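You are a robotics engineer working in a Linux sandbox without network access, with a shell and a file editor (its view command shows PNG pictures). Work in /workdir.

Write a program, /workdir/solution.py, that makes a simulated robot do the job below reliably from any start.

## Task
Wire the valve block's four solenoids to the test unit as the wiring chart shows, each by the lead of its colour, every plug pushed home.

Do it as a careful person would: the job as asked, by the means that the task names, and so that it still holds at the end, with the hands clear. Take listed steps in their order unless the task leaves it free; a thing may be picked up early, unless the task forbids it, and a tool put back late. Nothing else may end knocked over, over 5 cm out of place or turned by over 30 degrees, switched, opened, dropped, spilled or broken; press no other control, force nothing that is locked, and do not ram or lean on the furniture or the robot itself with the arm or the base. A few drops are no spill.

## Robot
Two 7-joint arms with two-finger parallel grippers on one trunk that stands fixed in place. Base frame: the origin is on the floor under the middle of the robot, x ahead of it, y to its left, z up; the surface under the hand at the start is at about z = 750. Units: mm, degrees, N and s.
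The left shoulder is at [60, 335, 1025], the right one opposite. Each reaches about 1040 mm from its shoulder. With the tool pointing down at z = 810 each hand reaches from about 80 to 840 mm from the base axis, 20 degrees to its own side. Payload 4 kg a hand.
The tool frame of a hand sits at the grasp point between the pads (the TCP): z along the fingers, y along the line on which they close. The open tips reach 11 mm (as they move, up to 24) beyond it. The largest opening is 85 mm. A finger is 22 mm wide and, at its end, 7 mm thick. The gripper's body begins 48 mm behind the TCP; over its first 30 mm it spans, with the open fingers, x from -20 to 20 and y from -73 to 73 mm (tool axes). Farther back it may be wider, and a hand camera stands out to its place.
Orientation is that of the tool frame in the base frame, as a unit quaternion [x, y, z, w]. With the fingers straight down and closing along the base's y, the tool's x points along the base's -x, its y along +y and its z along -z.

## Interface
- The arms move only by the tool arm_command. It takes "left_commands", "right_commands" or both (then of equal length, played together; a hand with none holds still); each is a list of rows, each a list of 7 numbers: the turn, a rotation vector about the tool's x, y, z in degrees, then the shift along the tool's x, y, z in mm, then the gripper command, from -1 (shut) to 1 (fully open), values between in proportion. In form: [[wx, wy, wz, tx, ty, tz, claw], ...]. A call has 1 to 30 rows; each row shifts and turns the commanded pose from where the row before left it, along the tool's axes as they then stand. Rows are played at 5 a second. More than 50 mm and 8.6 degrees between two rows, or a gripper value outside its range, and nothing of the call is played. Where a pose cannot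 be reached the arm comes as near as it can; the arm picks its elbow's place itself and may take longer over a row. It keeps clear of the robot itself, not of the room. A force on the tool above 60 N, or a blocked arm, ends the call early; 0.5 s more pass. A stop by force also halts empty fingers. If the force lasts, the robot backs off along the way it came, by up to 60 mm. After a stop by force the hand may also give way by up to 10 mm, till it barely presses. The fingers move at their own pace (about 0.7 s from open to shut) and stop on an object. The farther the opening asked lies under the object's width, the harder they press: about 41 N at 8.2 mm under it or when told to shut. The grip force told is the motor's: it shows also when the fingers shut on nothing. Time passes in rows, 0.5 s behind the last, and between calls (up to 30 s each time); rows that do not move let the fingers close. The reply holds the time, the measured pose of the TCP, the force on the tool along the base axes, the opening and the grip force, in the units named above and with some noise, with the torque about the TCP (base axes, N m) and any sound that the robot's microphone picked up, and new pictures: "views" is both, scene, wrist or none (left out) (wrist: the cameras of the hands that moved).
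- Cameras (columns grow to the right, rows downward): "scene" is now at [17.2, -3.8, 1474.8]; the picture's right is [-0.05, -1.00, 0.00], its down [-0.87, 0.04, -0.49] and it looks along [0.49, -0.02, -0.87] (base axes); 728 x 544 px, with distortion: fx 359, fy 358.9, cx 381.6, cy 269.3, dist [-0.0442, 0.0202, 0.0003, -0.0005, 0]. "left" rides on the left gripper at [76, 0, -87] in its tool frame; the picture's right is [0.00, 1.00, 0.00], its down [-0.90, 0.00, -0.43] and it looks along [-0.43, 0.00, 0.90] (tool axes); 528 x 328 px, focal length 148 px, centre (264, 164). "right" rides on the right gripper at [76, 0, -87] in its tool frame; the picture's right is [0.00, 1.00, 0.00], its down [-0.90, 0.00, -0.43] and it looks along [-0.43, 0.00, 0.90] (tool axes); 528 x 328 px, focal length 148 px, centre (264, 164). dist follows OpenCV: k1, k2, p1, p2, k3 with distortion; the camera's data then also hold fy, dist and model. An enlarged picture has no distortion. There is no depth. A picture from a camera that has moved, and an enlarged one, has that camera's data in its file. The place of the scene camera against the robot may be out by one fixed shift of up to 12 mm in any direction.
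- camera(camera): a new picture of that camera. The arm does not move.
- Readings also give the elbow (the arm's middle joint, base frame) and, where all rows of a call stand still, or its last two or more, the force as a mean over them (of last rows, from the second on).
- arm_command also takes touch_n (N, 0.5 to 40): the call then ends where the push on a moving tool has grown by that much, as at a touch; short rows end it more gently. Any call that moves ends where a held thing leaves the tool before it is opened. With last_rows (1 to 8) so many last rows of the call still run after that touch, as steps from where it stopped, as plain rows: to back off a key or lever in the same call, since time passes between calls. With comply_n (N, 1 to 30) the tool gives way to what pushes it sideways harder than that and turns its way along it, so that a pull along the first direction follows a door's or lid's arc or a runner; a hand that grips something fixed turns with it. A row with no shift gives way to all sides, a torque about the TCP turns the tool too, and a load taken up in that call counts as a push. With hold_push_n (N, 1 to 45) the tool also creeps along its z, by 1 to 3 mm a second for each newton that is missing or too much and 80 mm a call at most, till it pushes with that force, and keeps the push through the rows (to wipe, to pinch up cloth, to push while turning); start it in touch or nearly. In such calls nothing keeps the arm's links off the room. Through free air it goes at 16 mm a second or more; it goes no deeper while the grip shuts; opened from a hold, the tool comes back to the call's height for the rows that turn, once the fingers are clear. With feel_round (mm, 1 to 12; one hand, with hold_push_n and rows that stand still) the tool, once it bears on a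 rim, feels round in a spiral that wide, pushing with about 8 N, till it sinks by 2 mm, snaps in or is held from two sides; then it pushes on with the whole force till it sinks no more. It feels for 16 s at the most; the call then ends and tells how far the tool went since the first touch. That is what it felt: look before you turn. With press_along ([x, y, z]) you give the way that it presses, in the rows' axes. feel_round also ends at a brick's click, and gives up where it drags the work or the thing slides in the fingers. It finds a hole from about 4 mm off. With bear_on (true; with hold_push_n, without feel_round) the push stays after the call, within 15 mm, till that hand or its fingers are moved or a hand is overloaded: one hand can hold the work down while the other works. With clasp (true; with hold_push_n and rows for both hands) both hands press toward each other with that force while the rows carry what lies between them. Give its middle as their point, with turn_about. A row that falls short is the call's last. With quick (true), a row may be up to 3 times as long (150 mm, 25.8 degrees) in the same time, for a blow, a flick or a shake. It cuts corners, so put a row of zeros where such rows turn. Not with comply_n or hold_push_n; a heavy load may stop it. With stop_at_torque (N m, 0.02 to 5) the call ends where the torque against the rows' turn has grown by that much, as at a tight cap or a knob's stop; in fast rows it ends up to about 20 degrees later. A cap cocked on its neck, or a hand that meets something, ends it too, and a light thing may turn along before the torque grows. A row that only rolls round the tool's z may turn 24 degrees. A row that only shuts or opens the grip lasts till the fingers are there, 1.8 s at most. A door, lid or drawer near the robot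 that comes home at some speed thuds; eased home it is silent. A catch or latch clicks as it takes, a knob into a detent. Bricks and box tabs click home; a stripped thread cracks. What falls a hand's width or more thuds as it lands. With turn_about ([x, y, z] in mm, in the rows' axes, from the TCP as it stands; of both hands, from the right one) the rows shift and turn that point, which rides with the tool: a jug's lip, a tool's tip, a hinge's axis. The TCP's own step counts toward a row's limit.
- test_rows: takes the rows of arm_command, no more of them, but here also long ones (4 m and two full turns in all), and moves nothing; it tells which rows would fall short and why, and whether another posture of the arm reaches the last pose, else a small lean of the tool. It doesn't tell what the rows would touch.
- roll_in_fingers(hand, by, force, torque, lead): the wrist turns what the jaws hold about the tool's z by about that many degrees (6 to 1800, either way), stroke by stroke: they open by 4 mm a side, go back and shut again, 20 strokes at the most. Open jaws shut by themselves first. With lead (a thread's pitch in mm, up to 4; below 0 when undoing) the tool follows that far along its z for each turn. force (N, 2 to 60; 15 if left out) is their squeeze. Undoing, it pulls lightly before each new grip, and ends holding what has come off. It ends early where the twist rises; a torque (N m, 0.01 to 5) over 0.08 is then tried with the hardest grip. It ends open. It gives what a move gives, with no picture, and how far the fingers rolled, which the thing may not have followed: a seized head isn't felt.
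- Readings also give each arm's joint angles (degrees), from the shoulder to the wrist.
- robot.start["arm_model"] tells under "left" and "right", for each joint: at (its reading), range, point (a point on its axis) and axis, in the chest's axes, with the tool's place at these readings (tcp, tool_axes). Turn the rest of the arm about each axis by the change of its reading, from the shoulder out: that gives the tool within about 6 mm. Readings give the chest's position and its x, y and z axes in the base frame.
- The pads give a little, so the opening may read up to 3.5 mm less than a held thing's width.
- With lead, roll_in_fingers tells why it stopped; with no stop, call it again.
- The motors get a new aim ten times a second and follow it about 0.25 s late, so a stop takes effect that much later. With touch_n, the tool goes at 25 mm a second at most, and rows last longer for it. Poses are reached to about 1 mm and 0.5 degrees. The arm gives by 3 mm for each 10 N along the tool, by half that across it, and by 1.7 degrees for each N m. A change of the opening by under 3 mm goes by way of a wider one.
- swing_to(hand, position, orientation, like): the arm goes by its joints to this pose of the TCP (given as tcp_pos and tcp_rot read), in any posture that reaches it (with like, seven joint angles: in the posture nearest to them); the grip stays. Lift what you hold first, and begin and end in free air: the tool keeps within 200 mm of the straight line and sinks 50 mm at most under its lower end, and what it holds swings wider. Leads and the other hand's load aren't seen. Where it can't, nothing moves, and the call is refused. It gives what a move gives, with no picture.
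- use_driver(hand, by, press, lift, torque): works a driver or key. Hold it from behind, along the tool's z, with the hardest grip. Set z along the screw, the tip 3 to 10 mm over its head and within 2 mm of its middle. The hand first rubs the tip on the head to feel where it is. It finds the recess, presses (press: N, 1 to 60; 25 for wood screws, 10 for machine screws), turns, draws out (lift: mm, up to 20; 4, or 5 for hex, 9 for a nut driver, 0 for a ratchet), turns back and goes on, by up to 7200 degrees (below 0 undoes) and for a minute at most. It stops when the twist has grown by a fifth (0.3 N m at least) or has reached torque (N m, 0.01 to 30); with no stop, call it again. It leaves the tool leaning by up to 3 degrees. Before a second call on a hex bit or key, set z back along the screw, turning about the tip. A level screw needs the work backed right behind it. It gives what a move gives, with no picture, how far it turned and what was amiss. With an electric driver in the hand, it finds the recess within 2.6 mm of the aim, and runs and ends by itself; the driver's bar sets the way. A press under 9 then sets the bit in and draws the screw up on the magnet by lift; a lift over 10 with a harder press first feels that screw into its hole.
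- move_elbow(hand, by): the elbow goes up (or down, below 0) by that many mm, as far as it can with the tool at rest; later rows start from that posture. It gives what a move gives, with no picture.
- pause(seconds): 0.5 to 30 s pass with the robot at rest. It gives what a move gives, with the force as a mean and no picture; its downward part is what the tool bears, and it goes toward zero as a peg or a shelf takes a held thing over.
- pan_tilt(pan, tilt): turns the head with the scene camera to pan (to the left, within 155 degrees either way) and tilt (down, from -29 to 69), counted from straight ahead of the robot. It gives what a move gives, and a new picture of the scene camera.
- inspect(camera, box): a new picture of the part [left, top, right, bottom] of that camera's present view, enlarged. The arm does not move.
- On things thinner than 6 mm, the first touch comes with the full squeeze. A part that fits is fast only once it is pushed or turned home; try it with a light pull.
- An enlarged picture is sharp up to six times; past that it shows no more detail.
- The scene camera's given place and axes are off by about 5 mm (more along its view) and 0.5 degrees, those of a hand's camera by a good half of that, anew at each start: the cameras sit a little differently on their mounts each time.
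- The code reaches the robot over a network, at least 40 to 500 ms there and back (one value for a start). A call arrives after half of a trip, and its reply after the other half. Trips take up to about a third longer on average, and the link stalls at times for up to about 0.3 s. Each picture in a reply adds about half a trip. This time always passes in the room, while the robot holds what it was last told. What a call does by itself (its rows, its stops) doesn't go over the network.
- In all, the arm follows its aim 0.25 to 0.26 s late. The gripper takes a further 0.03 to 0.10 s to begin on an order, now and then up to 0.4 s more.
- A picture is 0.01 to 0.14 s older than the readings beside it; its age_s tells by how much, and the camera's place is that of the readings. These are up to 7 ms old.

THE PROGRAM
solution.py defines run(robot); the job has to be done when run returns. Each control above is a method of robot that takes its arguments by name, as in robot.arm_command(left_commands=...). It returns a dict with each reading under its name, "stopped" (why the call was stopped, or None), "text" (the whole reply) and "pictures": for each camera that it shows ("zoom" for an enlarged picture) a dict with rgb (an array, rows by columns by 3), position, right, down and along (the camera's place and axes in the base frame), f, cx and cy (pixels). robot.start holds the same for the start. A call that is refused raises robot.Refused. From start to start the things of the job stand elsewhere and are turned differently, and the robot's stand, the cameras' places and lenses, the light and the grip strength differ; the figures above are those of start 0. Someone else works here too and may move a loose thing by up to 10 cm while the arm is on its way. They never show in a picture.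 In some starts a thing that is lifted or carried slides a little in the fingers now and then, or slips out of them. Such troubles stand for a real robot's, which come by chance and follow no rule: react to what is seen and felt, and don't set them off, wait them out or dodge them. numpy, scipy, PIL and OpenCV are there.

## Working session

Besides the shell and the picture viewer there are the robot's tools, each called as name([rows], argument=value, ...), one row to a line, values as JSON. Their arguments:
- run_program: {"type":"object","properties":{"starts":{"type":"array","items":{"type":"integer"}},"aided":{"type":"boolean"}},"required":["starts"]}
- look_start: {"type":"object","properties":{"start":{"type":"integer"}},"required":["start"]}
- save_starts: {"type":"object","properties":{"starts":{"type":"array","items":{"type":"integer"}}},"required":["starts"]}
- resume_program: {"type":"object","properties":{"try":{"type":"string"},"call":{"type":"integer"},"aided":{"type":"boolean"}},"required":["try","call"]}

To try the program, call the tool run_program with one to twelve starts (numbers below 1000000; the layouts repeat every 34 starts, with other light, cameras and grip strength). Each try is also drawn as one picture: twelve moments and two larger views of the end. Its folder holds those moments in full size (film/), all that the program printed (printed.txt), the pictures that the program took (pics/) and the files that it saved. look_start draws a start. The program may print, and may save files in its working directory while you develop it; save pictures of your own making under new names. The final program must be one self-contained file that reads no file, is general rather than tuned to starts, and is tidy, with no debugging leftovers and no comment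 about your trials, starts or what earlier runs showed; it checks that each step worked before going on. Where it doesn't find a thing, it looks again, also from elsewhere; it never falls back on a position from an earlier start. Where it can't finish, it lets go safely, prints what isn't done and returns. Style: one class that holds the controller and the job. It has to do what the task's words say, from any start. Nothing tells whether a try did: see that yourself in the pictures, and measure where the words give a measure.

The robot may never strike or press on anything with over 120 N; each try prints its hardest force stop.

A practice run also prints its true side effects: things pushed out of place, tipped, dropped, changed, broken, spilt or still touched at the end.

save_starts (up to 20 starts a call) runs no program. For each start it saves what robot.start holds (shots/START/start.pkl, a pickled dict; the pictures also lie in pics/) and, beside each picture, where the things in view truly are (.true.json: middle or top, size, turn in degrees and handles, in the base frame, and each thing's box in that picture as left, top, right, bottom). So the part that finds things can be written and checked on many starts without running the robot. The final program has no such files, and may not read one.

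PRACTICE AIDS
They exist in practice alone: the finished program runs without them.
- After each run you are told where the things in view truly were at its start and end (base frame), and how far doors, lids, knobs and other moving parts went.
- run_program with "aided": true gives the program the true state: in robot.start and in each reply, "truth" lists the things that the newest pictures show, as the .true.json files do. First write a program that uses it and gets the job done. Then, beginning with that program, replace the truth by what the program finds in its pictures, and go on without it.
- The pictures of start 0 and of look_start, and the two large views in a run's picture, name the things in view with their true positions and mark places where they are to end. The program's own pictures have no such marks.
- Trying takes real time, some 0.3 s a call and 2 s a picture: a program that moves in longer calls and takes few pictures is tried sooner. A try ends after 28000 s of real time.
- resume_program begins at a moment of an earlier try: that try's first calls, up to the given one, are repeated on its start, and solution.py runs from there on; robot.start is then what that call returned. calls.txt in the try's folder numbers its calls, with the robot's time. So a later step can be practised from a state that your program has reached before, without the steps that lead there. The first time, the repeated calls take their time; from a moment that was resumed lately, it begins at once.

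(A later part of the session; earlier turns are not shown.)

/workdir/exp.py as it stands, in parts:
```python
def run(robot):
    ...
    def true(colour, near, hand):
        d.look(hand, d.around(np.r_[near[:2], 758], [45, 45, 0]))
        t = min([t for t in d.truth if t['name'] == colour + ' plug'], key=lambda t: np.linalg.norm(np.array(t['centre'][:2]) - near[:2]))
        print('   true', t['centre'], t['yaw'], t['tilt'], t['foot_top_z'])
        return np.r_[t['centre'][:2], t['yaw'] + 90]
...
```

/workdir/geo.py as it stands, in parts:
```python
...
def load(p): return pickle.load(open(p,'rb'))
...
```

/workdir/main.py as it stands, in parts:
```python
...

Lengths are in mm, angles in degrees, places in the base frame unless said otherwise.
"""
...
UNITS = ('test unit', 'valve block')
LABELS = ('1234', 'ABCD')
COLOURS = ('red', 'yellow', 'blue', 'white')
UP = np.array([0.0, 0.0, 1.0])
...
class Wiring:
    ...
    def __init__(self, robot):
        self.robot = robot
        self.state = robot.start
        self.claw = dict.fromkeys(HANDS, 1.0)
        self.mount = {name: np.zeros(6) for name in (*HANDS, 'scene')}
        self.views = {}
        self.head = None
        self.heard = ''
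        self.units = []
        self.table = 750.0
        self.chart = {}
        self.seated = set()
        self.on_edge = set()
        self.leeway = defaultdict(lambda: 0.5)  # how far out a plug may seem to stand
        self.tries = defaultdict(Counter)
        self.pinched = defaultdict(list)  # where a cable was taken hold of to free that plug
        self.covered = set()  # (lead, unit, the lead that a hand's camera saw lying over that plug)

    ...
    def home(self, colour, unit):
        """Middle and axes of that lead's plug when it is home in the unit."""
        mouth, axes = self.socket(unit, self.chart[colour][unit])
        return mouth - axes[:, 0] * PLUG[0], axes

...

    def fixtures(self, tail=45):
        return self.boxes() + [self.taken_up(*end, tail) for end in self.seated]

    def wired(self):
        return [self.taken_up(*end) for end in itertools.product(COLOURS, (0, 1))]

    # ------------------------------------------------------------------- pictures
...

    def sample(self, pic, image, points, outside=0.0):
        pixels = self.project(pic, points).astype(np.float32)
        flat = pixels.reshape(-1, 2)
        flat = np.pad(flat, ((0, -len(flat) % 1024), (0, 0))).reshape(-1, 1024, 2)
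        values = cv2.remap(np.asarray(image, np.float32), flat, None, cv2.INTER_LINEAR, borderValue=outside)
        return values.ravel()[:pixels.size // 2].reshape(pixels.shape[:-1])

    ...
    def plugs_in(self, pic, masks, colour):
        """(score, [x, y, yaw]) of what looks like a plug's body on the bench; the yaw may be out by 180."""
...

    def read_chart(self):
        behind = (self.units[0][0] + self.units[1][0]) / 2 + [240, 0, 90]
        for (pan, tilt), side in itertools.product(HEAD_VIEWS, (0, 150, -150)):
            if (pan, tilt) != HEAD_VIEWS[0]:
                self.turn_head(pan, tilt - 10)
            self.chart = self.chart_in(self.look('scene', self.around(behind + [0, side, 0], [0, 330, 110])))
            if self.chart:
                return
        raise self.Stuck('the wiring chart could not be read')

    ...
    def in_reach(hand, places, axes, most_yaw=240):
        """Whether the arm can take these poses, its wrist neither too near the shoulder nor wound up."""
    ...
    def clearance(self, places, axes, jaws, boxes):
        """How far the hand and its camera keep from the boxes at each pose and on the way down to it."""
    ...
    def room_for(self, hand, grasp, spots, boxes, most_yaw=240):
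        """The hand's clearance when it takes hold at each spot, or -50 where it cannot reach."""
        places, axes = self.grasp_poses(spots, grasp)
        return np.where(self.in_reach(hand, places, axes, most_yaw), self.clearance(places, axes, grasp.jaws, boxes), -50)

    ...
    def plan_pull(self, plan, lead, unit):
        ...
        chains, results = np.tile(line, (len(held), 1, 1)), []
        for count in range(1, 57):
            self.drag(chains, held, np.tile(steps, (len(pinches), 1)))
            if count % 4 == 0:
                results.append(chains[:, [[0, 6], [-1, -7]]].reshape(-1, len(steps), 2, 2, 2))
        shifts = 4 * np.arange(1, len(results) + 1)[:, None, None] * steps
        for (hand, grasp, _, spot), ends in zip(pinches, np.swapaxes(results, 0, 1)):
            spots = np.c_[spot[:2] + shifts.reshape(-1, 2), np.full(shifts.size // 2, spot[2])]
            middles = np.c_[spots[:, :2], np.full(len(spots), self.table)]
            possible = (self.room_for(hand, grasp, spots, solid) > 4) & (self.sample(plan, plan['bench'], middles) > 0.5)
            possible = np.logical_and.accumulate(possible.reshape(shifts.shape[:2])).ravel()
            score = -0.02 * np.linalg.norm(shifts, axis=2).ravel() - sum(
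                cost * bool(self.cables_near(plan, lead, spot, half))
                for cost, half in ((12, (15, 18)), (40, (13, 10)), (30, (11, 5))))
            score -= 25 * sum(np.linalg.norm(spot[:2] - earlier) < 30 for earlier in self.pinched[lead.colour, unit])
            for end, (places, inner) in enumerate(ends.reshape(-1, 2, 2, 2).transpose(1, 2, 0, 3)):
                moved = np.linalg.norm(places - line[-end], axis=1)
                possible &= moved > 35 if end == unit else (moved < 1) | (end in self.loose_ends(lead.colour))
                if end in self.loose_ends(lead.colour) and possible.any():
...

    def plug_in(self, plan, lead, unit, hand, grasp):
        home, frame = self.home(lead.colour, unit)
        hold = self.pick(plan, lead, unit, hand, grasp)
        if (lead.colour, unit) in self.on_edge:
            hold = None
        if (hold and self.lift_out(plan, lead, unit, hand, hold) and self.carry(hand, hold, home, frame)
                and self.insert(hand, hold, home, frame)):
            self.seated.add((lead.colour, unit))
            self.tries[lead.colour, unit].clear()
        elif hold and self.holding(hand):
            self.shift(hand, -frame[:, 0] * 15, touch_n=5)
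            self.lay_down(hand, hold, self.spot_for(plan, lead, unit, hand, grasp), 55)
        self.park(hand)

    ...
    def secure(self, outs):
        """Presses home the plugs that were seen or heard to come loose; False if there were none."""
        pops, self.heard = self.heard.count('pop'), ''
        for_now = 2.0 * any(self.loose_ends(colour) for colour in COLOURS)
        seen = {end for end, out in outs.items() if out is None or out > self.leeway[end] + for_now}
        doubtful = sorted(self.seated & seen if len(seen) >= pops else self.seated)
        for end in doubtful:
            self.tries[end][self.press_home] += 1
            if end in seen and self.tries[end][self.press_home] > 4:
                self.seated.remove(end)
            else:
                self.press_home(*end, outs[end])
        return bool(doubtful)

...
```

```bash
cd /workdir; python - <<'E'
s=open('main.py').read()
s=s.replace("self.leeway = defaultdict(lambda: 0.5)  # how far out a plug may seem to stand","self.leeway = defaultdict(lambda: -0.5)  # how far out a plug may seem to stand: home is just behind the rim")
s=s.replace("for_now = 2.0 * any(","for_now = 3.0 * any(")
open('main.py','w').write(s)
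import pickle
for r,ns in (('107',(15,16,18,21,24,27,29)),('117',(15,18,21,24))):
  for n in ns:
    import glob
    p=pickle.load(open(glob.glob(f'runs/023_start{r}/p{n:03d}_*.pkl')[0],'rb'))
    q=pickle.load(open(glob.glob(f'runs/023_start{r}/p{n-1:03d}_*.pkl')[0],'rb'))
    T={(t['name'],tuple(t['centre'])):t for x in (p,q) for t in x['truth'] if 'plug' in t['name']}
    print(r,n,[(t['name'][0],int(t['centre'][1]),t['yaw'],t['foot_top_z'][1]) for t in T.values()])
E
```

```text
107 15 [('r', 256, 0.0, 766.0), ('r', -240, 180.0, 766.0), ('y', 154, 6.0, 766.0), ('y', -340, -174.0, 766.0), ('b', 234, 6.0, 766.0), ('b', -259, -174.0, 766.0), ('w', 98, 3.0, 766.0), ('w', -397, -177.0, 766.0)]
107 16 [('r', 256, 0.0, 766.0), ('r', -240, 180.0, 766.0), ('y', 154, 6.0, 766.0), ('y', -340, -174.0, 766.0), ('b', 234, 6.0, 766.0), ('b', -259, -174.0, 766.0), ('w', 98, 3.0, 766.0), ('w', -397, -177.0, 766.0)]
107 18 [('r', 106, -77.0, 767.0), ('r', -244, -169.0, 766.0), ('y', 154, 6.0, 766.0), ('y', -340, -174.0, 766.0), ('b', 234, 6.0, 766.0), ('b', -259, -174.0, 766.0), ('w', 98, 3.0, 766.0), ('w', -397, -177.0, 766.0)]
107 21 [('r', 107, -80.0, 766.0), ('r', -244, -169.0, 766.0), ('y', 158, -2.0, 766.0), ('y', -219, 108.0, 766.0), ('b', 234, 6.0, 766.0), ('b', -256, 180.0, 766.0), ('w', 98, 3.0, 766.0), ('w', -397, -177.0, 766.0)]
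107 24 [('r', 108, -81.0, 766.0), ('r', -244, -168.0, 766.0), ('y', 158, -3.0, 766.0), ('y', -219, 108.0, 766.0), ('b', 235, -8.0, 766.0), ('b', -255, 180.0, 766.0), ('w', 98, 3.0, 766.0), ('w', -397, -177.0, 766.0)]
107 27 [('r', 113, -82.0, 768.0), ('r', -244, -165.0, 766.0), ('y', 158, -3.0, 766.0), ('y', -219, 108.0, 766.0), ('b', 222, -36.0, 766.0), ('b', -245, -176.0, 766.0), ('w', 96, -11.0, 766.0), ('w', -397, -177.0, 766.0)]
107 29 [('r', 113, -82.0, 768.0), ('r', -244, -165.0, 766.0), ('y', 158, -3.0, 766.0), ('y', -219, 108.0, 766.0), ('b', 222, -36.0, 766.0), ('b', -245, -176.0, 766.0), ('w', 96, -11.0, 766.0), ('w', -397, -177.0, 766.0)]
117 15 [('r', 247, -3.0, 766.0), ('r', -242, 167.0, 766.0), ('y', 140, 5.0, 766.0), ('y', -343, 175.0, 766.0), ('b', 64, -10.0, 766.0), ('b', -423, 169.0, 766.0), ('w', 155, -5.0, 766.0), ('w', -304, 170.0, 766.0)]
117 18 [('r', 223, -32.0, 773.0), ('r', -243, 167.0, 766.0), ('y', 140, 5.0, 766.0), ('y', -343, 175.0, 766.0), ('b', 64, -10.0, 766.0), ('b', -423, 169.0, 766.0), ('w', 155, -5.0, 766.0), ('w', -304, 170.0, 766.0)]
117 21 [('r', 223, -33.0, 773.0), ('r', -248, 170.0, 766.0), ('y', 148, -3.0, 766.0), ('y', -260, 120.0, 769.0), ('b', 64, -10.0, 766.0), ('b', -423, 169.0, 766.0), ('w', 155, -5.0, 766.0), ('w', -304, 170.0, 766.0)]
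117 24 [('r', 223, -33.0, 773.0), ('r', -248, 170.0, 766.0), ('y', 148, -3.0, 766.0), ('y', -260, 120.0, 769.0), ('b', 64, -10.0, 766.0), ('b', -423, 169.0, 766.0), ('w', 155, -5.0, 766.0), ('w', -304, 170.0, 766.0)]
```

```bash
cd /workdir; cat main.py dbg.py > solution.py
```

```text
(no output)
```

run_program(starts=[108,142,176,116,118,119,120,121,136,137], aided=true)

```text
start 108: the program ran to its end; ended at 552 s after 311 calls; force stops 0; side effects: none; picture: runs/025_start108/film.png
truly, at the start (base frame, mm): red lead middle [452.0, -71.0, 753.0]; red plug middle [524.0, 167.0, 758.0], turned -8.0 degrees; red plug middle [385.0, -310.0, 758.0], turned 173.0 degrees; yellow lead middle [307.0, 80.0, 753.0]; yellow plug middle [332.0, 327.0, 758.0], turned -6.0 degrees; yellow plug middle [281.0, -166.0, 758.0], turned 174.0 degrees; blue lead middle [478.0, -39.0, 754.0]; blue plug middle [409.0, 198.0, 758.0], turned 18.0 degrees; blue plug middle [516.0, -281.0, 758.0], turned -168.0 degrees; white lead middle [508.0, 56.0, 753.0]; white plug middle [499.0, 303.0, 758.0], turned 2.0 degrees; white plug middle [519.0, -191.0, 758.0], turned -178.0 degrees; planet pinion middle [500.0, 500.0, 760.0], turned -90.0 degrees; needle bearing middle [435.0, 510.0, 760.0], turned -90.0 degrees; pinion washer middle [375.0, 510.0, 762.0], turned -90.0 degrees; pin cap middle [320.0, 510.0, 755.0], turned -90.0 degrees
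truly, at the end (base frame, mm): red lead middle [434.0, 78.0, 768.0]; red plug middle [522.0, 261.0, 792.0], turned -87.0 degrees; red plug middle [522.0, -86.0, 792.0], turned -92.0 degrees; yellow lead middle [450.0, 17.0, 776.0]; yellow plug middle [522.0, 214.0, 792.0], turned -89.0 degrees; yellow plug middle [522.0, -182.0, 792.0], turned -91.0 degrees; blue lead middle [411.0, 38.0, 765.0]; blue plug middle [522.0, 167.0, 792.0], turned -92.0 degrees; blue plug middle [522.0, -38.0, 792.0], turned -89.0 degrees; white lead middle [412.0, -10.0, 769.0]; white plug middle [522.0, 118.0, 793.0], turned -90.0 degrees; white plug middle [522.0, -134.0, 793.0], turned -90.0 degrees; lugged steel plate middle [396.0, -565.0, 812.0], turned -90.0 degrees; lugged steel plate middle [436.0, -565.0, 812.0], turned -90.0 degrees; lugged steel plate middle [476.0, -565.0, 812.0], turned -90.0 degrees; lugged steel plate middle [516.0, -565.0, 812.0], turned -90.0 degrees
seated 8 elbow 1329.2 aside-r0E aside-w0E aside-w1E b0 r0 w1 !pick(30) y0 b1 r1@22 y1 w1 aside-w0E w0

start 142: the program ran to its end; ended at 659 s after 326 calls; force stops 0; side effects: none; picture: runs/025_start142/film.png
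truly, at the start (base frame, mm): red lead middle [452.0, -71.0, 753.0]; red plug middle [524.0, 167.0, 758.0], turned -8.0 degrees; red plug middle [385.0, -310.0, 758.0], turned 173.0 degrees; yellow lead middle [307.0, 80.0, 753.0]; yellow plug middle [332.0, 327.0, 758.0], turned -6.0 degrees; yellow plug middle [281.0, -166.0, 758.0], turned 174.0 degrees; blue lead middle [478.0, -39.0, 754.0]; blue plug middle [409.0, 198.0, 758.0], turned 18.0 degrees; blue plug middle [516.0, -281.0, 758.0], turned -168.0 degrees; white lead middle [508.0, 56.0, 753.0]; white plug middle [499.0, 303.0, 758.0], turned 2.0 degrees; white plug middle [519.0, -191.0, 758.0], turned -178.0 degrees; planet pinion middle [500.0, 500.0, 760.0], turned -90.0 degrees; wiring chart middle [755.0, 81.0, 883.0], turned -87.0 degrees; needle bearing middle [435.0, 510.0, 760.0], turned -90.0 degrees; pinion washer middle [375.0, 510.0, 762.0], turned -90.0 degrees
truly, at the end (base frame, mm): red lead middle [434.0, 78.0, 769.0]; red plug middle [522.0, 261.0, 792.0], turned -88.0 degrees; red plug middle [522.0, -85.0, 792.0], turned -91.0 degrees; yellow lead middle [449.0, 16.0, 777.0]; yellow plug middle [522.0, 214.0, 792.0], turned -88.0 degrees; yellow plug middle [522.0, -182.0, 792.0], turned -91.0 degrees; blue lead middle [408.0, 41.0, 765.0]; blue plug middle [522.0, 166.0, 792.0], turned -90.0 degrees; blue plug middle [522.0, -38.0, 792.0], turned -89.0 degrees; white lead middle [412.0, -9.0, 769.0]; white plug middle [522.0, 118.0, 792.0], turned -90.0 degrees; white plug middle [522.0, -134.0, 792.0], turned -90.0 degrees; lugged steel plate middle [396.0, -565.0, 812.0], turned -90.0 degrees; lugged steel plate middle [436.0, -565.0, 812.0], turned -90.0 degrees;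 lugged steel plate middle [476.0, -565.0, 812.0], turned -90.0 degrees; lugged steel plate middle [516.0, -565.0, 812.0], turned -90.0 degrees
seated 8 elbow 1326.4 aside-r0E aside-w0E aside-w1E b0 r0 w1 !pick(30) y0 b1@22 r1 y1 w1 aside-w0E LOST draw-w0 (h7) w0 press-b0

start 176: the program ran to its end; ended at 622 s after 336 calls; force stops 0; side effects: none; picture: runs/025_start176/film.png
truly, at the start (base frame, mm): red lead middle [452.0, -71.0, 753.0]; red plug middle [524.0, 168.0, 758.0], turned -8.0 degrees; red plug middle [385.0, -310.0, 758.0], turned 173.0 degrees; yellow lead middle [306.0, 80.0, 753.0]; yellow plug middle [332.0, 327.0, 758.0], turned -6.0 degrees; yellow plug middle [281.0, -166.0, 758.0], turned 174.0 degrees; blue lead middle [478.0, -39.0, 754.0]; blue plug middle [409.0, 198.0, 758.0], turned 18.0 degrees; blue plug middle [516.0, -280.0, 758.0], turned -168.0 degrees; white lead middle [508.0, 56.0, 753.0]; white plug middle [499.0, 303.0, 758.0], turned 2.0 degrees; white plug middle [519.0, -191.0, 758.0], turned -178.0 degrees; needle bearing middle [435.0, 510.0, 760.0], turned -90.0 degrees; pinion washer middle [375.0, 510.0, 762.0], turned -90.0 degrees; planet pinion middle [500.0, 500.0, 760.0], turned -90.0 degrees; pin cap middle [320.0, 510.0, 755.0], turned -90.0 degrees
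truly, at the end (base frame, mm): red lead middle [430.0, 92.0, 768.0]; red plug middle [522.0, 262.0, 792.0], turned -89.0 degrees; red plug middle [522.0, -85.0, 792.0], turned -91.0 degrees; yellow lead middle [448.0, 18.0, 782.0]; yellow plug middle [522.0, 214.0, 792.0], turned -90.0 degrees; yellow plug middle [522.0, -182.0, 793.0], turned -91.0 degrees; blue lead middle [411.0, 48.0, 765.0]; blue plug middle [522.0, 166.0, 792.0], turned -91.0 degrees; blue plug middle [522.0, -38.0, 792.0], turned -88.0 degrees; white lead middle [409.0, 2.0, 769.0]; white plug middle [522.0, 118.0, 792.0], turned -90.0 degrees; white plug middle [522.0, -134.0, 792.0], turned -90.0 degrees; lugged steel plate middle [396.0, -565.0, 812.0], turned -90.0 degrees; lugged steel plate middle [436.0, -565.0, 812.0], turned -90.0 degrees; lugged steel plate middle [476.0, -565.0, 812.0], turned -90.0 degrees; lugged steel plate middle [516.0, -565.0, 812.0], turned -90.0 degrees
seated 8 elbow 1304.0 aside-r0E LOST aside-w0E aside-w1E aside-r0E b0 r0 b1 aside-w0E r1@30 w1 draw-w0 (h6) w0 y1 y0

start 116: the program ran to its end; ended at 527 s after 245 calls; force stops 0; side effects: none; picture: runs/025_start116/film.png
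truly, at the start (base frame, mm): red lead middle [329.0, -65.0, 754.0]; red plug middle [382.0, 160.0, 758.0], turned -30.0 degrees; red plug middle [349.0, -306.0, 758.0], turned -180.0 degrees; yellow lead middle [343.0, 67.0, 753.0]; yellow plug middle [301.0, 294.0, 758.0], turned -6.0 degrees; yellow plug middle [411.0, -158.0, 758.0], turned -180.0 degrees; blue lead middle [430.0, 36.0, 753.0]; blue plug middle [399.0, 282.0, 758.0], turned 7.0 degrees; blue plug middle [460.0, -210.0, 758.0], turned -173.0 degrees; white lead middle [570.0, -87.0, 753.0]; white plug middle [530.0, 158.0, 758.0], turned 9.0 degrees; white plug middle [610.0, -332.0, 758.0], turned -171.0 degrees; planet pinion middle [550.0, 400.0, 760.0], turned -90.0 degrees; needle bearing middle [485.0, 410.0, 760.0], turned -90.0 degrees; pinion washer middle [425.0, 410.0, 762.0], turned -90.0 degrees; pin cap middle [370.0, 410.0, 755.0], turned -90.0 degrees
truly, at the end (base frame, mm): red lead middle [490.0, -26.0, 772.0]; red plug middle [572.0, 162.0, 793.0], turned -90.0 degrees; red plug middle [572.0, -186.0, 793.0], turned -89.0 degrees; yellow lead middle [496.0, -81.0, 773.0]; yellow plug middle [571.0, 113.0, 793.0], turned -88.0 degrees; yellow plug middle [572.0, -281.0, 792.0], turned -93.0 degrees; blue lead middle [459.0, -4.0, 767.0]; blue plug middle [572.0, 66.0, 793.0], turned -90.0 degrees; blue plug middle [572.0, -137.0, 792.0], turned -91.0 degrees; white lead middle [462.0, -81.0, 770.0]; white plug middle [572.0, 18.0, 793.0], turned -90.0 degrees; white plug middle [572.0, -233.0, 792.0], turned -91.0 degrees; splined hub middle [420.0, -540.0, 774.0], turned -90.0 degrees; lugged steel plate middle [446.0, -665.0, 812.0], turned -90.0 degrees; pinion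 washer middle [425.0, 530.0, 762.0], turned -90.0 degrees; pinion washer middle [425.0, 470.0, 762.0], turned -90.0 degrees
seated 8 elbow 1293.9 aside-w0E b1 y1 draw-w1 (h6) w1 y0 r1 w0@30 r0 b0

start 118: the program ran to its end; ended at 558 s after 288 calls; force stops 0; side effects: none; picture: runs/025_start118/film.png
truly, at the start (base frame, mm): red lead middle [307.0, 12.0, 753.0]; red plug middle [312.0, 260.0, 758.0], turned -1.0 degrees; red plug middle [301.0, -236.0, 758.0], turned 179.0 degrees; yellow lead middle [419.0, 19.0, 753.0]; yellow plug middle [409.0, 267.0, 758.0], turned 2.0 degrees; yellow plug middle [428.0, -228.0, 758.0], turned -178.0 degrees; blue lead middle [480.0, -43.0, 753.0]; blue plug middle [484.0, 204.0, 758.0], turned -2.0 degrees; blue plug middle [482.0, -290.0, 758.0], turned 179.0 degrees; white lead middle [537.0, -209.0, 753.0]; white plug middle [486.0, 34.0, 758.0], turned 14.0 degrees; white plug middle [593.0, -450.0, 758.0], turned -161.0 degrees; apply piston middle [495.0, -573.0, 757.0], turned -90.0 degrees; splined hub middle [370.0, -590.0, 774.0], turned -90.0 degrees; wiring chart middle [766.0, -89.0, 883.0], turned -87.0 degrees; planet pinion middle [500.0, 350.0, 760.0], turned -90.0 degrees
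truly, at the end (base frame, mm): red lead middle [428.0, -58.0, 777.0]; red plug middle [522.0, 112.0, 792.0], turned -90.0 degrees; red plug middle [522.0, -236.0, 792.0], turned -90.0 degrees; yellow lead middle [448.0, -132.0, 780.0]; yellow plug middle [522.0, 64.0, 792.0], turned -89.0 degrees; yellow plug middle [522.0, -332.0, 793.0], turned -91.0 degrees; blue lead middle [401.0, -74.0, 768.0]; blue plug middle [522.0, 16.0, 792.0], turned -90.0 degrees; blue plug middle [522.0, -188.0, 792.0], turned -90.0 degrees; white lead middle [406.0, -155.0, 768.0]; white plug middle [522.0, -32.0, 792.0], turned -90.0 degrees; white plug middle [522.0, -284.0, 793.0], turned -90.0 degrees; pinion washer middle [375.0, 480.0, 762.0], turned -90.0 degrees; needle bearing middle [435.0, 480.0, 760.0], turned -90.0 degrees; splined hub middle [370.0, -590.0, 774.0], turned -90.0 degrees; planet carrier middle [445.0, 615.0, 786.0], turned -90.0 degrees
seated 8 elbow 1296.9 aside-w0E y1 b1 aside-b0E w0 aside-w1E y0 b0 w1 r1 r0 press-y1 press-r1

start 119: the program ran to its end; ended at 491 s after 236 calls; force stops 0; side effects: none; picture: runs/025_start119/film.png
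truly, at the start (base frame, mm): red lead middle [273.0, -114.0, 753.0]; red plug middle [281.0, 134.0, 758.0], turned -2.0 degrees; red plug middle [265.0, -361.0, 758.0], turned 178.0 degrees; yellow lead middle [340.0, 3.0, 753.0]; yellow plug middle [309.0, 249.0, 758.0], turned 7.0 degrees; yellow plug middle [370.0, -244.0, 758.0], turned -174.0 degrees; blue lead middle [376.0, -95.0, 753.0]; blue plug middle [374.0, 153.0, 758.0], turned 0.0 degrees; blue plug middle [378.0, -343.0, 758.0], turned 180.0 degrees; white lead middle [427.0, -72.0, 753.0]; white plug middle [423.0, 176.0, 758.0], turned 1.0 degrees; white plug middle [430.0, -320.0, 758.0], turned -179.0 degrees; planet pinion middle [500.0, 350.0, 760.0], turned -90.0 degrees; needle bearing middle [435.0, 360.0, 760.0], turned -90.0 degrees; pinion washer middle [375.0, 360.0, 762.0], turned -90.0 degrees; wiring chart middle [773.0, -106.0, 883.0], turned -86.0 degrees
truly, at the end (base frame, mm): red lead middle [428.0, -57.0, 773.0]; red plug middle [522.0, 112.0, 792.0], turned -90.0 degrees; red plug middle [522.0, -235.0, 792.0], turned -91.0 degrees; yellow lead middle [450.0, -133.0, 774.0]; yellow plug middle [522.0, 64.0, 791.0], turned -90.0 degrees; yellow plug middle [522.0, -331.0, 792.0], turned -91.0 degrees; blue lead middle [401.0, -73.0, 769.0]; blue plug middle [522.0, 16.0, 792.0], turned -90.0 degrees; blue plug middle [522.0, -188.0, 792.0], turned -90.0 degrees; white lead middle [414.0, -133.0, 767.0]; white plug middle [522.0, -32.0, 792.0], turned -90.0 degrees; white plug middle [522.0, -283.0, 792.0], turned -91.0 degrees; pinion washer middle [375.0, 480.0, 762.0], turned -90.0 degrees; needle bearing middle [435.0, 480.0, 760.0], turned -90.0 degrees; planet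 carrier middle [445.0, 615.0, 786.0], turned -90.0 degrees; splined hub middle [370.0, -590.0, 774.0], turned -90.0 degrees
seated 8 elbow 1307.2 aside-r1E aside-y1 w1 y1 y0 w0 r1 r0 b0 b1

start 120: the program ran to its end; ended at 488 s after 268 calls; force stops 0; side effects: none; picture: runs/025_start120/film.png
truly, at the start (base frame, mm): red lead middle [317.0, 69.0, 753.0]; red plug middle [358.0, 314.0, 758.0], turned -10.0 degrees; red plug middle [276.0, -176.0, 758.0], turned 170.0 degrees; yellow lead middle [421.0, 71.0, 753.0]; yellow plug middle [414.0, 318.0, 758.0], turned 2.0 degrees; yellow plug middle [428.0, -177.0, 758.0], turned -178.0 degrees; blue lead middle [487.0, -138.0, 754.0]; blue plug middle [471.0, 107.0, 758.0], turned 2.0 degrees; blue plug middle [511.0, -384.0, 758.0], turned -176.0 degrees; white lead middle [461.0, -70.0, 754.0]; white plug middle [456.0, 173.0, 758.0], turned -11.0 degrees; white plug middle [482.0, -316.0, 758.0], turned -175.0 degrees; planet pinion middle [500.0, 400.0, 760.0], turned -90.0 degrees; needle bearing middle [435.0, 410.0, 760.0], turned -90.0 degrees; pinion washer middle [375.0, 410.0, 762.0], turned -90.0 degrees; pin cap middle [320.0, 410.0, 755.0], turned -90.0 degrees
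truly, at the end (base frame, mm): red lead middle [426.0, -7.0, 778.0]; red plug middle [522.0, 162.0, 793.0], turned -90.0 degrees; red plug middle [522.0, -185.0, 793.0], turned -91.0 degrees; yellow lead middle [449.0, -82.0, 778.0]; yellow plug middle [522.0, 114.0, 792.0], turned -90.0 degrees; yellow plug middle [522.0, -281.0, 792.0], turned -92.0 degrees; blue lead middle [404.0, -54.0, 768.0]; blue plug middle [522.0, 66.0, 792.0], turned -89.0 degrees; blue plug middle [521.0, -138.0, 793.0], turned -89.0 degrees; white lead middle [407.0, -92.0, 768.0]; white plug middle [522.0, 18.0, 792.0], turned -90.0 degrees; white plug middle [522.0, -233.0, 792.0], turned -91.0 degrees; lugged steel plate middle [396.0, -665.0, 812.0], turned -90.0 degrees; splined hub middle [370.0, -540.0, 774.0], turned -90.0 degrees; lugged steel plate middle [436.0, -665.0, 812.0], turned -90.0 degrees; pinion washer middle [375.0, 470.0, 762.0], turned -90.0 degrees
seated 8 elbow 1325.7 aside-b0E aside-y1 w1 y1 b0 y0 dip6 b1 w0 dip6 r1 r0 press-r0 press-y0

start 121: the program ran to its end; ended at 496 s after 261 calls; force stops 0; side effects: none; picture: runs/025_start121/film.png
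truly, at the start (base frame, mm): red lead middle [415.0, -177.0, 753.0]; red plug middle [411.0, 71.0, 758.0], turned 1.0 degrees; red plug middle [419.0, -425.0, 758.0], turned -179.0 degrees; yellow lead middle [331.0, 18.0, 754.0]; yellow plug middle [306.0, 264.0, 758.0], turned 6.0 degrees; yellow plug middle [353.0, -228.0, 758.0], turned -174.0 degrees; blue lead middle [298.0, 7.0, 753.0]; blue plug middle [348.0, 247.0, 758.0], turned -5.0 degrees; blue plug middle [296.0, -238.0, 758.0], turned -171.0 degrees; white lead middle [484.0, 14.0, 753.0]; white plug middle [459.0, 260.0, 758.0], turned 6.0 degrees; white plug middle [508.0, -233.0, 758.0], turned -174.0 degrees; apply piston middle [495.0, -523.0, 757.0], turned -90.0 degrees; planet pinion middle [500.0, 400.0, 760.0], turned -90.0 degrees; needle bearing middle [435.0, 410.0, 760.0], turned -90.0 degrees; splined hub middle [370.0, -540.0, 774.0], turned -90.0 degrees
truly, at the end (base frame, mm): red lead middle [428.0, -13.0, 769.0]; red plug middle [522.0, 162.0, 792.0], turned -89.0 degrees; red plug middle [522.0, -185.0, 792.0], turned -90.0 degrees; yellow lead middle [453.0, -82.0, 772.0]; yellow plug middle [522.0, 114.0, 793.0], turned -90.0 degrees; yellow plug middle [522.0, -281.0, 792.0], turned -91.0 degrees; blue lead middle [399.0, -38.0, 769.0]; blue plug middle [522.0, 66.0, 792.0], turned -90.0 degrees; blue plug middle [522.0, -138.0, 792.0], turned -89.0 degrees; white lead middle [426.0, -71.0, 771.0]; white plug middle [522.0, 18.0, 792.0], turned -91.0 degrees; white plug middle [522.0, -234.0, 793.0], turned -90.0 degrees; lugged steel plate middle [396.0, -665.0, 812.0], turned -90.0 degrees; splined hub middle [370.0, -540.0, 774.0], turned -90.0 degrees; lugged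 steel plate middle [436.0, -665.0, 812.0], turned -90.0 degrees; pinion washer middle [375.0, 530.0, 762.0], turned -90.0 degrees
seated 8 elbow 1204.2 aside-w1E aside-w0E r0 b1 y1 y0 b0 w0 aside-r1E !pick(36) aside-w1E r1 w1

start 136: the program ran to its end; ended at 526 s after 295 calls; force stops 0; side effects: none; picture: runs/025_start136/film.png
truly, at the start (base frame, mm): red lead middle [328.0, 11.0, 753.0]; red plug middle [368.0, 255.0, 758.0], turned -10.0 degrees; red plug middle [285.0, -232.0, 758.0], turned 175.0 degrees; yellow lead middle [289.0, -21.0, 754.0]; yellow plug middle [238.0, 221.0, 758.0], turned 14.0 degrees; yellow plug middle [350.0, -261.0, 758.0], turned -168.0 degrees; blue lead middle [516.0, 46.0, 753.0]; blue plug middle [540.0, 293.0, 758.0], turned -3.0 degrees; blue plug middle [474.0, -197.0, 758.0], turned 177.0 degrees; white lead middle [484.0, 62.0, 754.0]; white plug middle [464.0, 309.0, 758.0], turned 7.0 degrees; white plug middle [514.0, -184.0, 758.0], turned -172.0 degrees; wiring chart middle [761.0, -4.0, 883.0], turned -92.0 degrees
truly, at the end (base frame, mm): red lead middle [427.0, -7.0, 777.0]; red plug middle [522.0, 162.0, 792.0], turned -89.0 degrees; red plug middle [522.0, -186.0, 793.0], turned -90.0 degrees; yellow lead middle [448.0, -82.0, 782.0]; yellow plug middle [522.0, 114.0, 793.0], turned -90.0 degrees; yellow plug middle [522.0, -281.0, 792.0], turned -91.0 degrees; blue lead middle [401.0, -22.0, 767.0]; blue plug middle [522.0, 66.0, 792.0], turned -90.0 degrees; blue plug middle [522.0, -138.0, 792.0], turned -91.0 degrees; white lead middle [412.0, -90.0, 767.0]; white plug middle [522.0, 18.0, 793.0], turned -90.0 degrees; white plug middle [522.0, -234.0,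 792.0], turned -90.0 degrees; lugged steel plate middle [396.0, -665.0, 812.0], turned -90.0 degrees; splined hub middle [370.0, -540.0, 774.0], turned -90.0 degrees; lugged steel plate middle [436.0, -665.0, 812.0], turned -90.0 degrees; pinion washer middle [375.0, 470.0, 762.0], turned -90.0 degrees
seated 8 elbow 1281.8 aside-b0E aside-b1E aside-w1E w1 b1 aside-b0E w0 b0 y1 y0 r0 r1

start 137: the program ran to its end; ended at 512 s after 266 calls; force stops 0; side effects: none; picture: runs/025_start137/film.png
truly, at the start (base frame, mm): red lead middle [303.0, 74.0, 753.0]; red plug middle [286.0, 319.0, 758.0], turned 7.0 degrees; red plug middle [316.0, -171.0, 758.0], turned 175.0 degrees; yellow lead middle [319.0, -12.0, 754.0]; yellow plug middle [355.0, 233.0, 758.0], turned -9.0 degrees; yellow plug middle [277.0, -256.0, 758.0], turned 174.0 degrees; blue lead middle [444.0, -151.0, 754.0]; blue plug middle [477.0, 93.0, 758.0], turned -10.0 degrees; blue plug middle [426.0, -398.0, 758.0], turned 175.0 degrees; white lead middle [470.0, -61.0, 753.0]; white plug middle [475.0, 187.0, 758.0], turned -1.0 degrees; white plug middle [467.0, -309.0, 758.0], turned 179.0 degrees; planet pinion middle [500.0, 400.0, 760.0], turned -90.0 degrees; needle bearing middle [435.0, 410.0, 760.0], turned -90.0 degrees; wiring chart middle [774.0, -70.0, 883.0], turned -95.0 degrees; pinion washer middle [375.0, 410.0, 762.0], turned -90.0 degrees
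truly, at the end (base frame, mm): red lead middle [427.0, -7.0, 776.0]; red plug middle [522.0, 162.0, 792.0], turned -89.0 degrees; red plug middle [522.0, -185.0, 793.0], turned -92.0 degrees; yellow lead middle [447.0, -83.0, 783.0]; yellow plug middle [522.0, 114.0, 792.0], turned -88.0 degrees; yellow plug middle [522.0, -282.0, 793.0], turned -90.0 degrees; blue lead middle [401.0, -33.0, 766.0]; blue plug middle [522.0, 66.0, 792.0], turned -90.0 degrees; blue plug middle [522.0, -138.0, 792.0], turned -89.0 degrees; white lead middle [406.0, -98.0, 769.0]; white plug middle [522.0, 18.0, 793.0], turned -90.0 degrees; white plug middle [522.0, -234.0, 792.0], turned -90.0 degrees; lugged steel plate middle [396.0, -665.0, 812.0], turned -90.0 degrees; splined hub middle [370.0, -540.0, 774.0], turned -90.0 degrees; lugged steel plate middle [436.0, -665.0, 812.0], turned -90.0 degrees; pinion washer middle [375.0, 470.0, 762.0], turned -90.0 degrees
seated 8 elbow 1318.9 aside-b0E aside-w0E b0 b1 w1 w0 y0 r1 r0 y1
```

```bash
cd /workdir; cp main.py solution.py; for r in 142 176; do grep -B12 -A3 'left the tool' runs/025_start$r/log.txt | cut -c1-150 | sed 's/ j\[[^]]*\] e[0-9]*//'; done; python - <<'E'
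import re,glob
n={'E':[0,0],'S':[0,0]}
for f in sorted(glob.glob('runs/01[4-9]*/log.txt')+glob.glob('runs/02*/log.txt')):
    T=open(f).read()
    for m in re.finditer(r'PICK (\w+) (\w+) (\d) \[.*?\] \(([-\d.]+), ([-\d.]+), .*?(?=SURVEY)',T,re.S):
        if 'PICK FAILED' in m[0]: continue
        k='E' if float(m[4]) else 'S'
        lost='left the tool' in m[0] or re.search(r'o0\.\d ',m[0])
        n[k][0]+=1; n[k][1]+=bool(lost)
        if lost: print(f[5:-8],m[1],m[2],m[3],m[4],m[5])
print(n)
E
```

```text
   #253 t521 arm_c l  [507.1, 286.6, 907.9] F[0.5, -0.2, -0.7] o35.8  
   pic p056_left_pick
   #255 t524 arm_c l  [421.9, 298.8, 893.9] F[-0.4, 0.5, 0.4] o35.8  
   #256 t528 arm_c l touch5 [420.7, 298.4, 806.3] F[1.1, 0.0, -1.1] o35.8  
   #257 t529 arm_c l touch5 [421.4, 297.3, 806.3] F[-0.2, -0.5, 0.1] o35.8  
   #258 t531 arm_c l touch4 [421.5, 296.0, 785.6] F[-0.5, -0.6, 0.5] o35.8  
   #259 t532 arm_c l touch4 [421.8, 296.7, 784.6] F[-0.8, -0.5, 0.2] o35.8  
   #260 t534 arm_c l touch4 [421.1, 296.4, 785.6] F[-0.3, 0.6, 0.0] o35.8  
   #261 t535 arm_c l touch4 [421.4, 297.4, 784.3] F[0.6, 0.1, -0.4] o35.8  
   #262 t536 arm_c l  [421.4, 297.4, 784.4] F[0.3, 0.3, -0.5] o26.0  
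   #263 t537 arm_c l  [421.4, 297.4, 784.4] F[0.3, 0.1, 0.4] o26.0  
   #264 t539 arm_c l touch5 [420.9, 298.3, 810.5] F[-0.2, -0.7, -0.4] o26.0  
   #265 t543 arm_c l touch5 [383.5, 258.0, 810.3] F[-0.8, 0.5, 0.0] o0.0 the held thing left the tool 
   #266 t544 arm_c l  [383.7, 257.2, 810.3] F[-0.1, 0.2, -1.4] o9.9  
   #267 t545 arm_c l  [361.8, 257.3, 897.1] F[0.5, 0.3, 0.9] o9.9  
   #268 t548 arm_c l  [399.1, 497.6, 1081.1] F[-0.4, 0.6, -0.3] o9.9  
ASIDE
SPOT [362. 156. 119.]
PICK left red 0 [522.4 166.4  84.6] (-90.0, 22.0, 5.0, 9.3, 36.0)
   #28 t54 arm_c l  [599.9, 160.1, 908.3] F[0.3, -0.7, -0.3] o35.8  
   pic p016_left_pick
   #30 t56 arm_c l  [505.4, 168.4, 896.7] F[-0.6, -0.3, -0.1] o35.8  
   #31 t61 arm_c l touch5 [506.6, 167.8, 806.7] F[-0.1, 0.3, 0.0] o35.8  
   #32 t63 arm_c l touch4 [505.9, 168.4, 786.5] F[-0.3, 1.0, -0.4] o35.8  
   #33 t64 arm_c l touch4 [506.9, 168.6, 785.8] F[0.5, -0.1, 0.9] o35.8  
   #34 t65 arm_c l  [507.0, 168.5, 785.8] F[0.3, -0.4, -0.4] o26.0  
   #35 t66 arm_c l  [507.0, 168.5, 785.9] F[-0.5, -0.5, -0.3] o26.0  
   #36 t68 arm_c l touch5 [507.3, 167.9, 811.5] F[0.1, -0.4, -0.4] o26.0  
   #37 t72 arm_c l touch5 [430.2, 160.2, 811.2] F[-0.7, 0.2, -0.2] o0.1 the held thing left the tool 
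   #38 t73 arm_c l  [430.2, 160.2, 811.2] F[0.1, 0.7, -0.2] o10.0  
   #39 t74 arm_c l  [397.7, 153.7, 892.9] F[0.3, 0.2, -0.2] o10.0  
   #40 t77 arm_c l  [398.7, 500.3, 1081.0] F[0.1, -0.8, -0.1] o10.0  
014_start80 right white 1 0.0 14.0
018_start74 left red 0 -90.0 22.0
018_start81 right yellow 1 90.0 14.0
019_start74 right red 1 0.0 14.0
021_start115 left blue 0 -90.0 22.0
023_start107 left blue 0 90.0 35.0
025_start142 left white 0 -90.0 14.0
025_start176 left red 0 -90.0 22.0
{'E': [97, 6], 'S': [409, 2]}
```

```bash
cd /workdir; cp main.py main_v6.py; awk 'length>120{print FILENAME":"NR": "length": "$0}' main.py; python -m pyflakes main.py 2>&1 | head; python - <<'E'
import ast,re
s=open('main.py').read()
t=ast.parse(s)
names=[n.name for n in ast.walk(t) if isinstance(n,ast.FunctionDef)]
for n in names:
    if len(re.findall(r'\b'+n+r'\b',s))<2: print('unused fn',n)
for n in t.body:
    if isinstance(n,ast.Assign):
        for x in ast.walk(n.targets[0]):
            if isinstance(x,ast.Name) and len(re.findall(r'\b'+x.id+r'\b',s))<2: print('unused',x.id)
for f in ast.walk(t):
    if isinstance(f,ast.FunctionDef):
        st={x.id for x in ast.walk(f) if isinstance(x,ast.Name) and isinstance(x.ctx,ast.Store)}|{a.arg for a in f.args.args}
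        ld={x.id for x in ast.walk(f) if isinstance(x,ast.Name) and isinstance(x.ctx,ast.Load)}
        u=st-ld-{'_'}
        if u: print(f.name,u)
        if not ast.get_docstring(f): print('nodoc',f.name,f.end_lineno-f.lineno)
for a in set(re.findall(r'self\.(\w+) =',s)):
    if len(re.findall(r'self\.'+a+r'\b',s))<2: print('attr',a)
E
grep -n '#' main.py | grep -v '# ---'
```

```text
main.py:699: 122:         return np.where(self.in_reach(hand, places, axes, most_yaw), self.clearance(places, axes, grasp.jaws, boxes), -50)
main.py:866: 121:             possible = (self.room_for(hand, grasp, spots, solid) > 4) & (self.sample(plan, plan['bench'], middles) > 0.5)
main.py:905: 121:         """The point of the cable that the plan shows at the spot, by a look from either side: it may hang in the air."""
main.py:941: 121:         near = [seen for colour in dict.fromkeys((lead.colour, 'white')) for _, seen in self.plugs_in(pic, masks, colour)
python3.13: No module named pyflakes
unused fn __init__
unused LABELS
nodoc run 1
nodoc __init__ 16
nodoc turn 1
nodoc fixtures 1
nodoc wired 1
nodoc project 4
nodoc sample 5
nodoc shade 2
nodoc row_sockets 1
nodoc pose 2
nodoc opening 1
nodoc play 2
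nodoc shift 2
nodoc grip 2
nodoc turn_head 2
nodoc read_chart 8
nodoc loose_ends 1
nodoc blocked_by 1
nodoc holding 1
nodoc look_at_held 2
nodoc plug_in 12
nodoc run 13
nodoc mean 1
nodoc misses 4
nodoc node 2
nodoc course 4
nodoc far_end 5
nodoc poses 1
23:# The parts. A unit's own frame lies amid its sockets: x inward, y to the left, z up.
31:PLUG = np.array([14.0, 9.0, 8.0])  # half sizes of a plug's body
33:LEAD_LENGTH = 505.0  # between the middles of its plugs
34:LOOPS = np.array([215.0, 235.0])  # half axes of the oval between the units on which wired leads come to lie
36:# The hand.
37:PARK = {'left': ((400.0, 500.0, 1080.0), 70), 'right': ((400.0, -500.0, 1080.0), -70)}  # place, yaw
38:POSTURE = [-26, 10, 0, 90, 0, 80, 136]  # either arm's joints there, the elbow up
40:WRIST = 309.5  # from the TCP back to the wrist's middle
41:REACH = (258.0, 712.0)  # of the wrist, from the shoulder
45:LIFT = 26.0  # of a plug or cable that is moved across the bench
47:# Ways to take hold: the hand's turn against the thing and its lean, how far behind the thing's
48:# middle and how high over the bench the finger tips come, and how wide they open.
56:HEAD_VIEWS = ((0, 55), (12, 60), (-12, 50))  # pan, tilt
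79:        self.leeway = defaultdict(lambda: -0.5)  # how far out a plug may seem to stand: home is just behind the rim
81:        self.pinched = defaultdict(list)  # where a cable was taken hold of to free that plug
82:        self.covered = set()  # (lead, unit, the lead that a hand's camera saw lying over that plug)
1056:        tries = np.mgrid[-7:7.1:0.3, -6:6.1:0.3, -20:21].reshape(3, -1).T  # forward, up, dip
1064:        frame = hold[1] @ self.turn('y', max(tries[best, 2], -5))  # the hand has no room to stand steeper
```

```bash
cd /workdir; python - <<'E'
s=open('main.py').read()
def rep(a,b):
    global s
    assert s.count(a)==1,(a,s.count(a))
    s=s.replace(a,b)
rep('''Lengths are in mm, angles''','''The head camera finds the sockets, the chart and the leads; the hand cameras measure them closely. Plugs are put in
one at a time, and one that lies hemmed in or under a cable is first moved to where it can be taken up.

Lengths are in mm, angles''')
rep("LABELS = ('1234', 'ABCD')\n","")
rep('''        return np.where(self.in_reach(hand, places, axes, most_yaw), self.clearance(places, axes, grasp.jaws, boxes), -50)
''','''        room = self.clearance(places, axes, grasp.jaws, boxes)
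        return np.where(self.in_reach(hand, places, axes, most_yaw), room, -50)
''')
rep('''            middles = np.c_[spots[:, :2], np.full(len(spots), self.table)]
            possible = (self.room_for(hand, grasp, spots, solid) > 4) & (self.sample(plan, plan['bench'], middles) > 0.5)
''','''            on_bench = self.sample(plan, plan['bench'], np.c_[spots[:, :2], np.full(len(spots), self.table)]) > 0.5
            possible = on_bench & (self.room_for(hand, grasp, spots, solid) > 4)
''')
rep('"""The point of the cable that the plan shows at the spot, by a look from either side: it may hang in the air."""',
    '"""The point of the cable that the plan shows at the spot, seen from either side: it may hang in the air."""')
rep('''        near = [seen for colour in dict.fromkeys((lead.colour, 'white')) for _, seen in self.plugs_in(pic, masks, colour)
                if np.linalg.norm(seen[:2] - plug[:2]) < 12]
''','''        near = [seen for colour in dict.fromkeys((lead.colour, 'white'))
                for _, seen in self.plugs_in(pic, masks, colour) if np.linalg.norm(seen[:2] - plug[:2]) < 12]
''')
rep('''    def fixtures(self, tail=45):
''','''    def fixtures(self, tail=45):
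        """Boxes round the units and the wiring as it stands."""
''')
rep('''    def wired(self):
''','''    def wired(self):
        """Boxes round the wiring as it will stand in the end."""
''')
rep('''    def sample(self, pic, image, points, outside=0.0):
''','''    def sample(self, pic, image, points, outside=0.0):
        """The image's values where these points show in the picture."""
''')
rep('''    def read_chart(self):
''','''    def read_chart(self):
        """Reads the chart behind the units, with the head turned further if need be."""
''')
rep('''    def plug_in(self, plan, lead, unit, hand, grasp):
''','''    def plug_in(self, plan, lead, unit, hand, grasp):
        """Takes a plug from the bench to its socket; lays it down again if it does not click home."""
''')
rep('''        self.chart = {}
        self.seated = set()
        self.on_edge = set()
''','''        self.chart = {}
        self.seated = set()  # (lead, unit) of each plug that is home
        self.on_edge = set()  # and of each that lies on its narrow side
''')
rep("self.leeway = defaultdict(lambda: -0.5)  # how far out a plug may seem to stand: home is just behind the rim",
    "self.leeway = defaultdict(lambda: -0.5)  # how far a plug may seem to stand out; home is just behind the rim")
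open('main.py','w').write(s)
E
awk 'length>120{print FILENAME":"NR": "length}' main.py; python -c "import main"; diff <(python - <<'E'
import ast;print(len(ast.dump(ast.parse(open('/workdir/main.py').read()))))
E
) /dev/null; cp main.py solution.py; grep -n 'truth\|open(\|pickle\|print(' solution.py
```

```text
1d0
< 337119
1167:            print(f'Stopped: {trouble}')
1171:                print(f'Not done: the {colour} lead is not plugged into the {UNITS[unit]}.')
```

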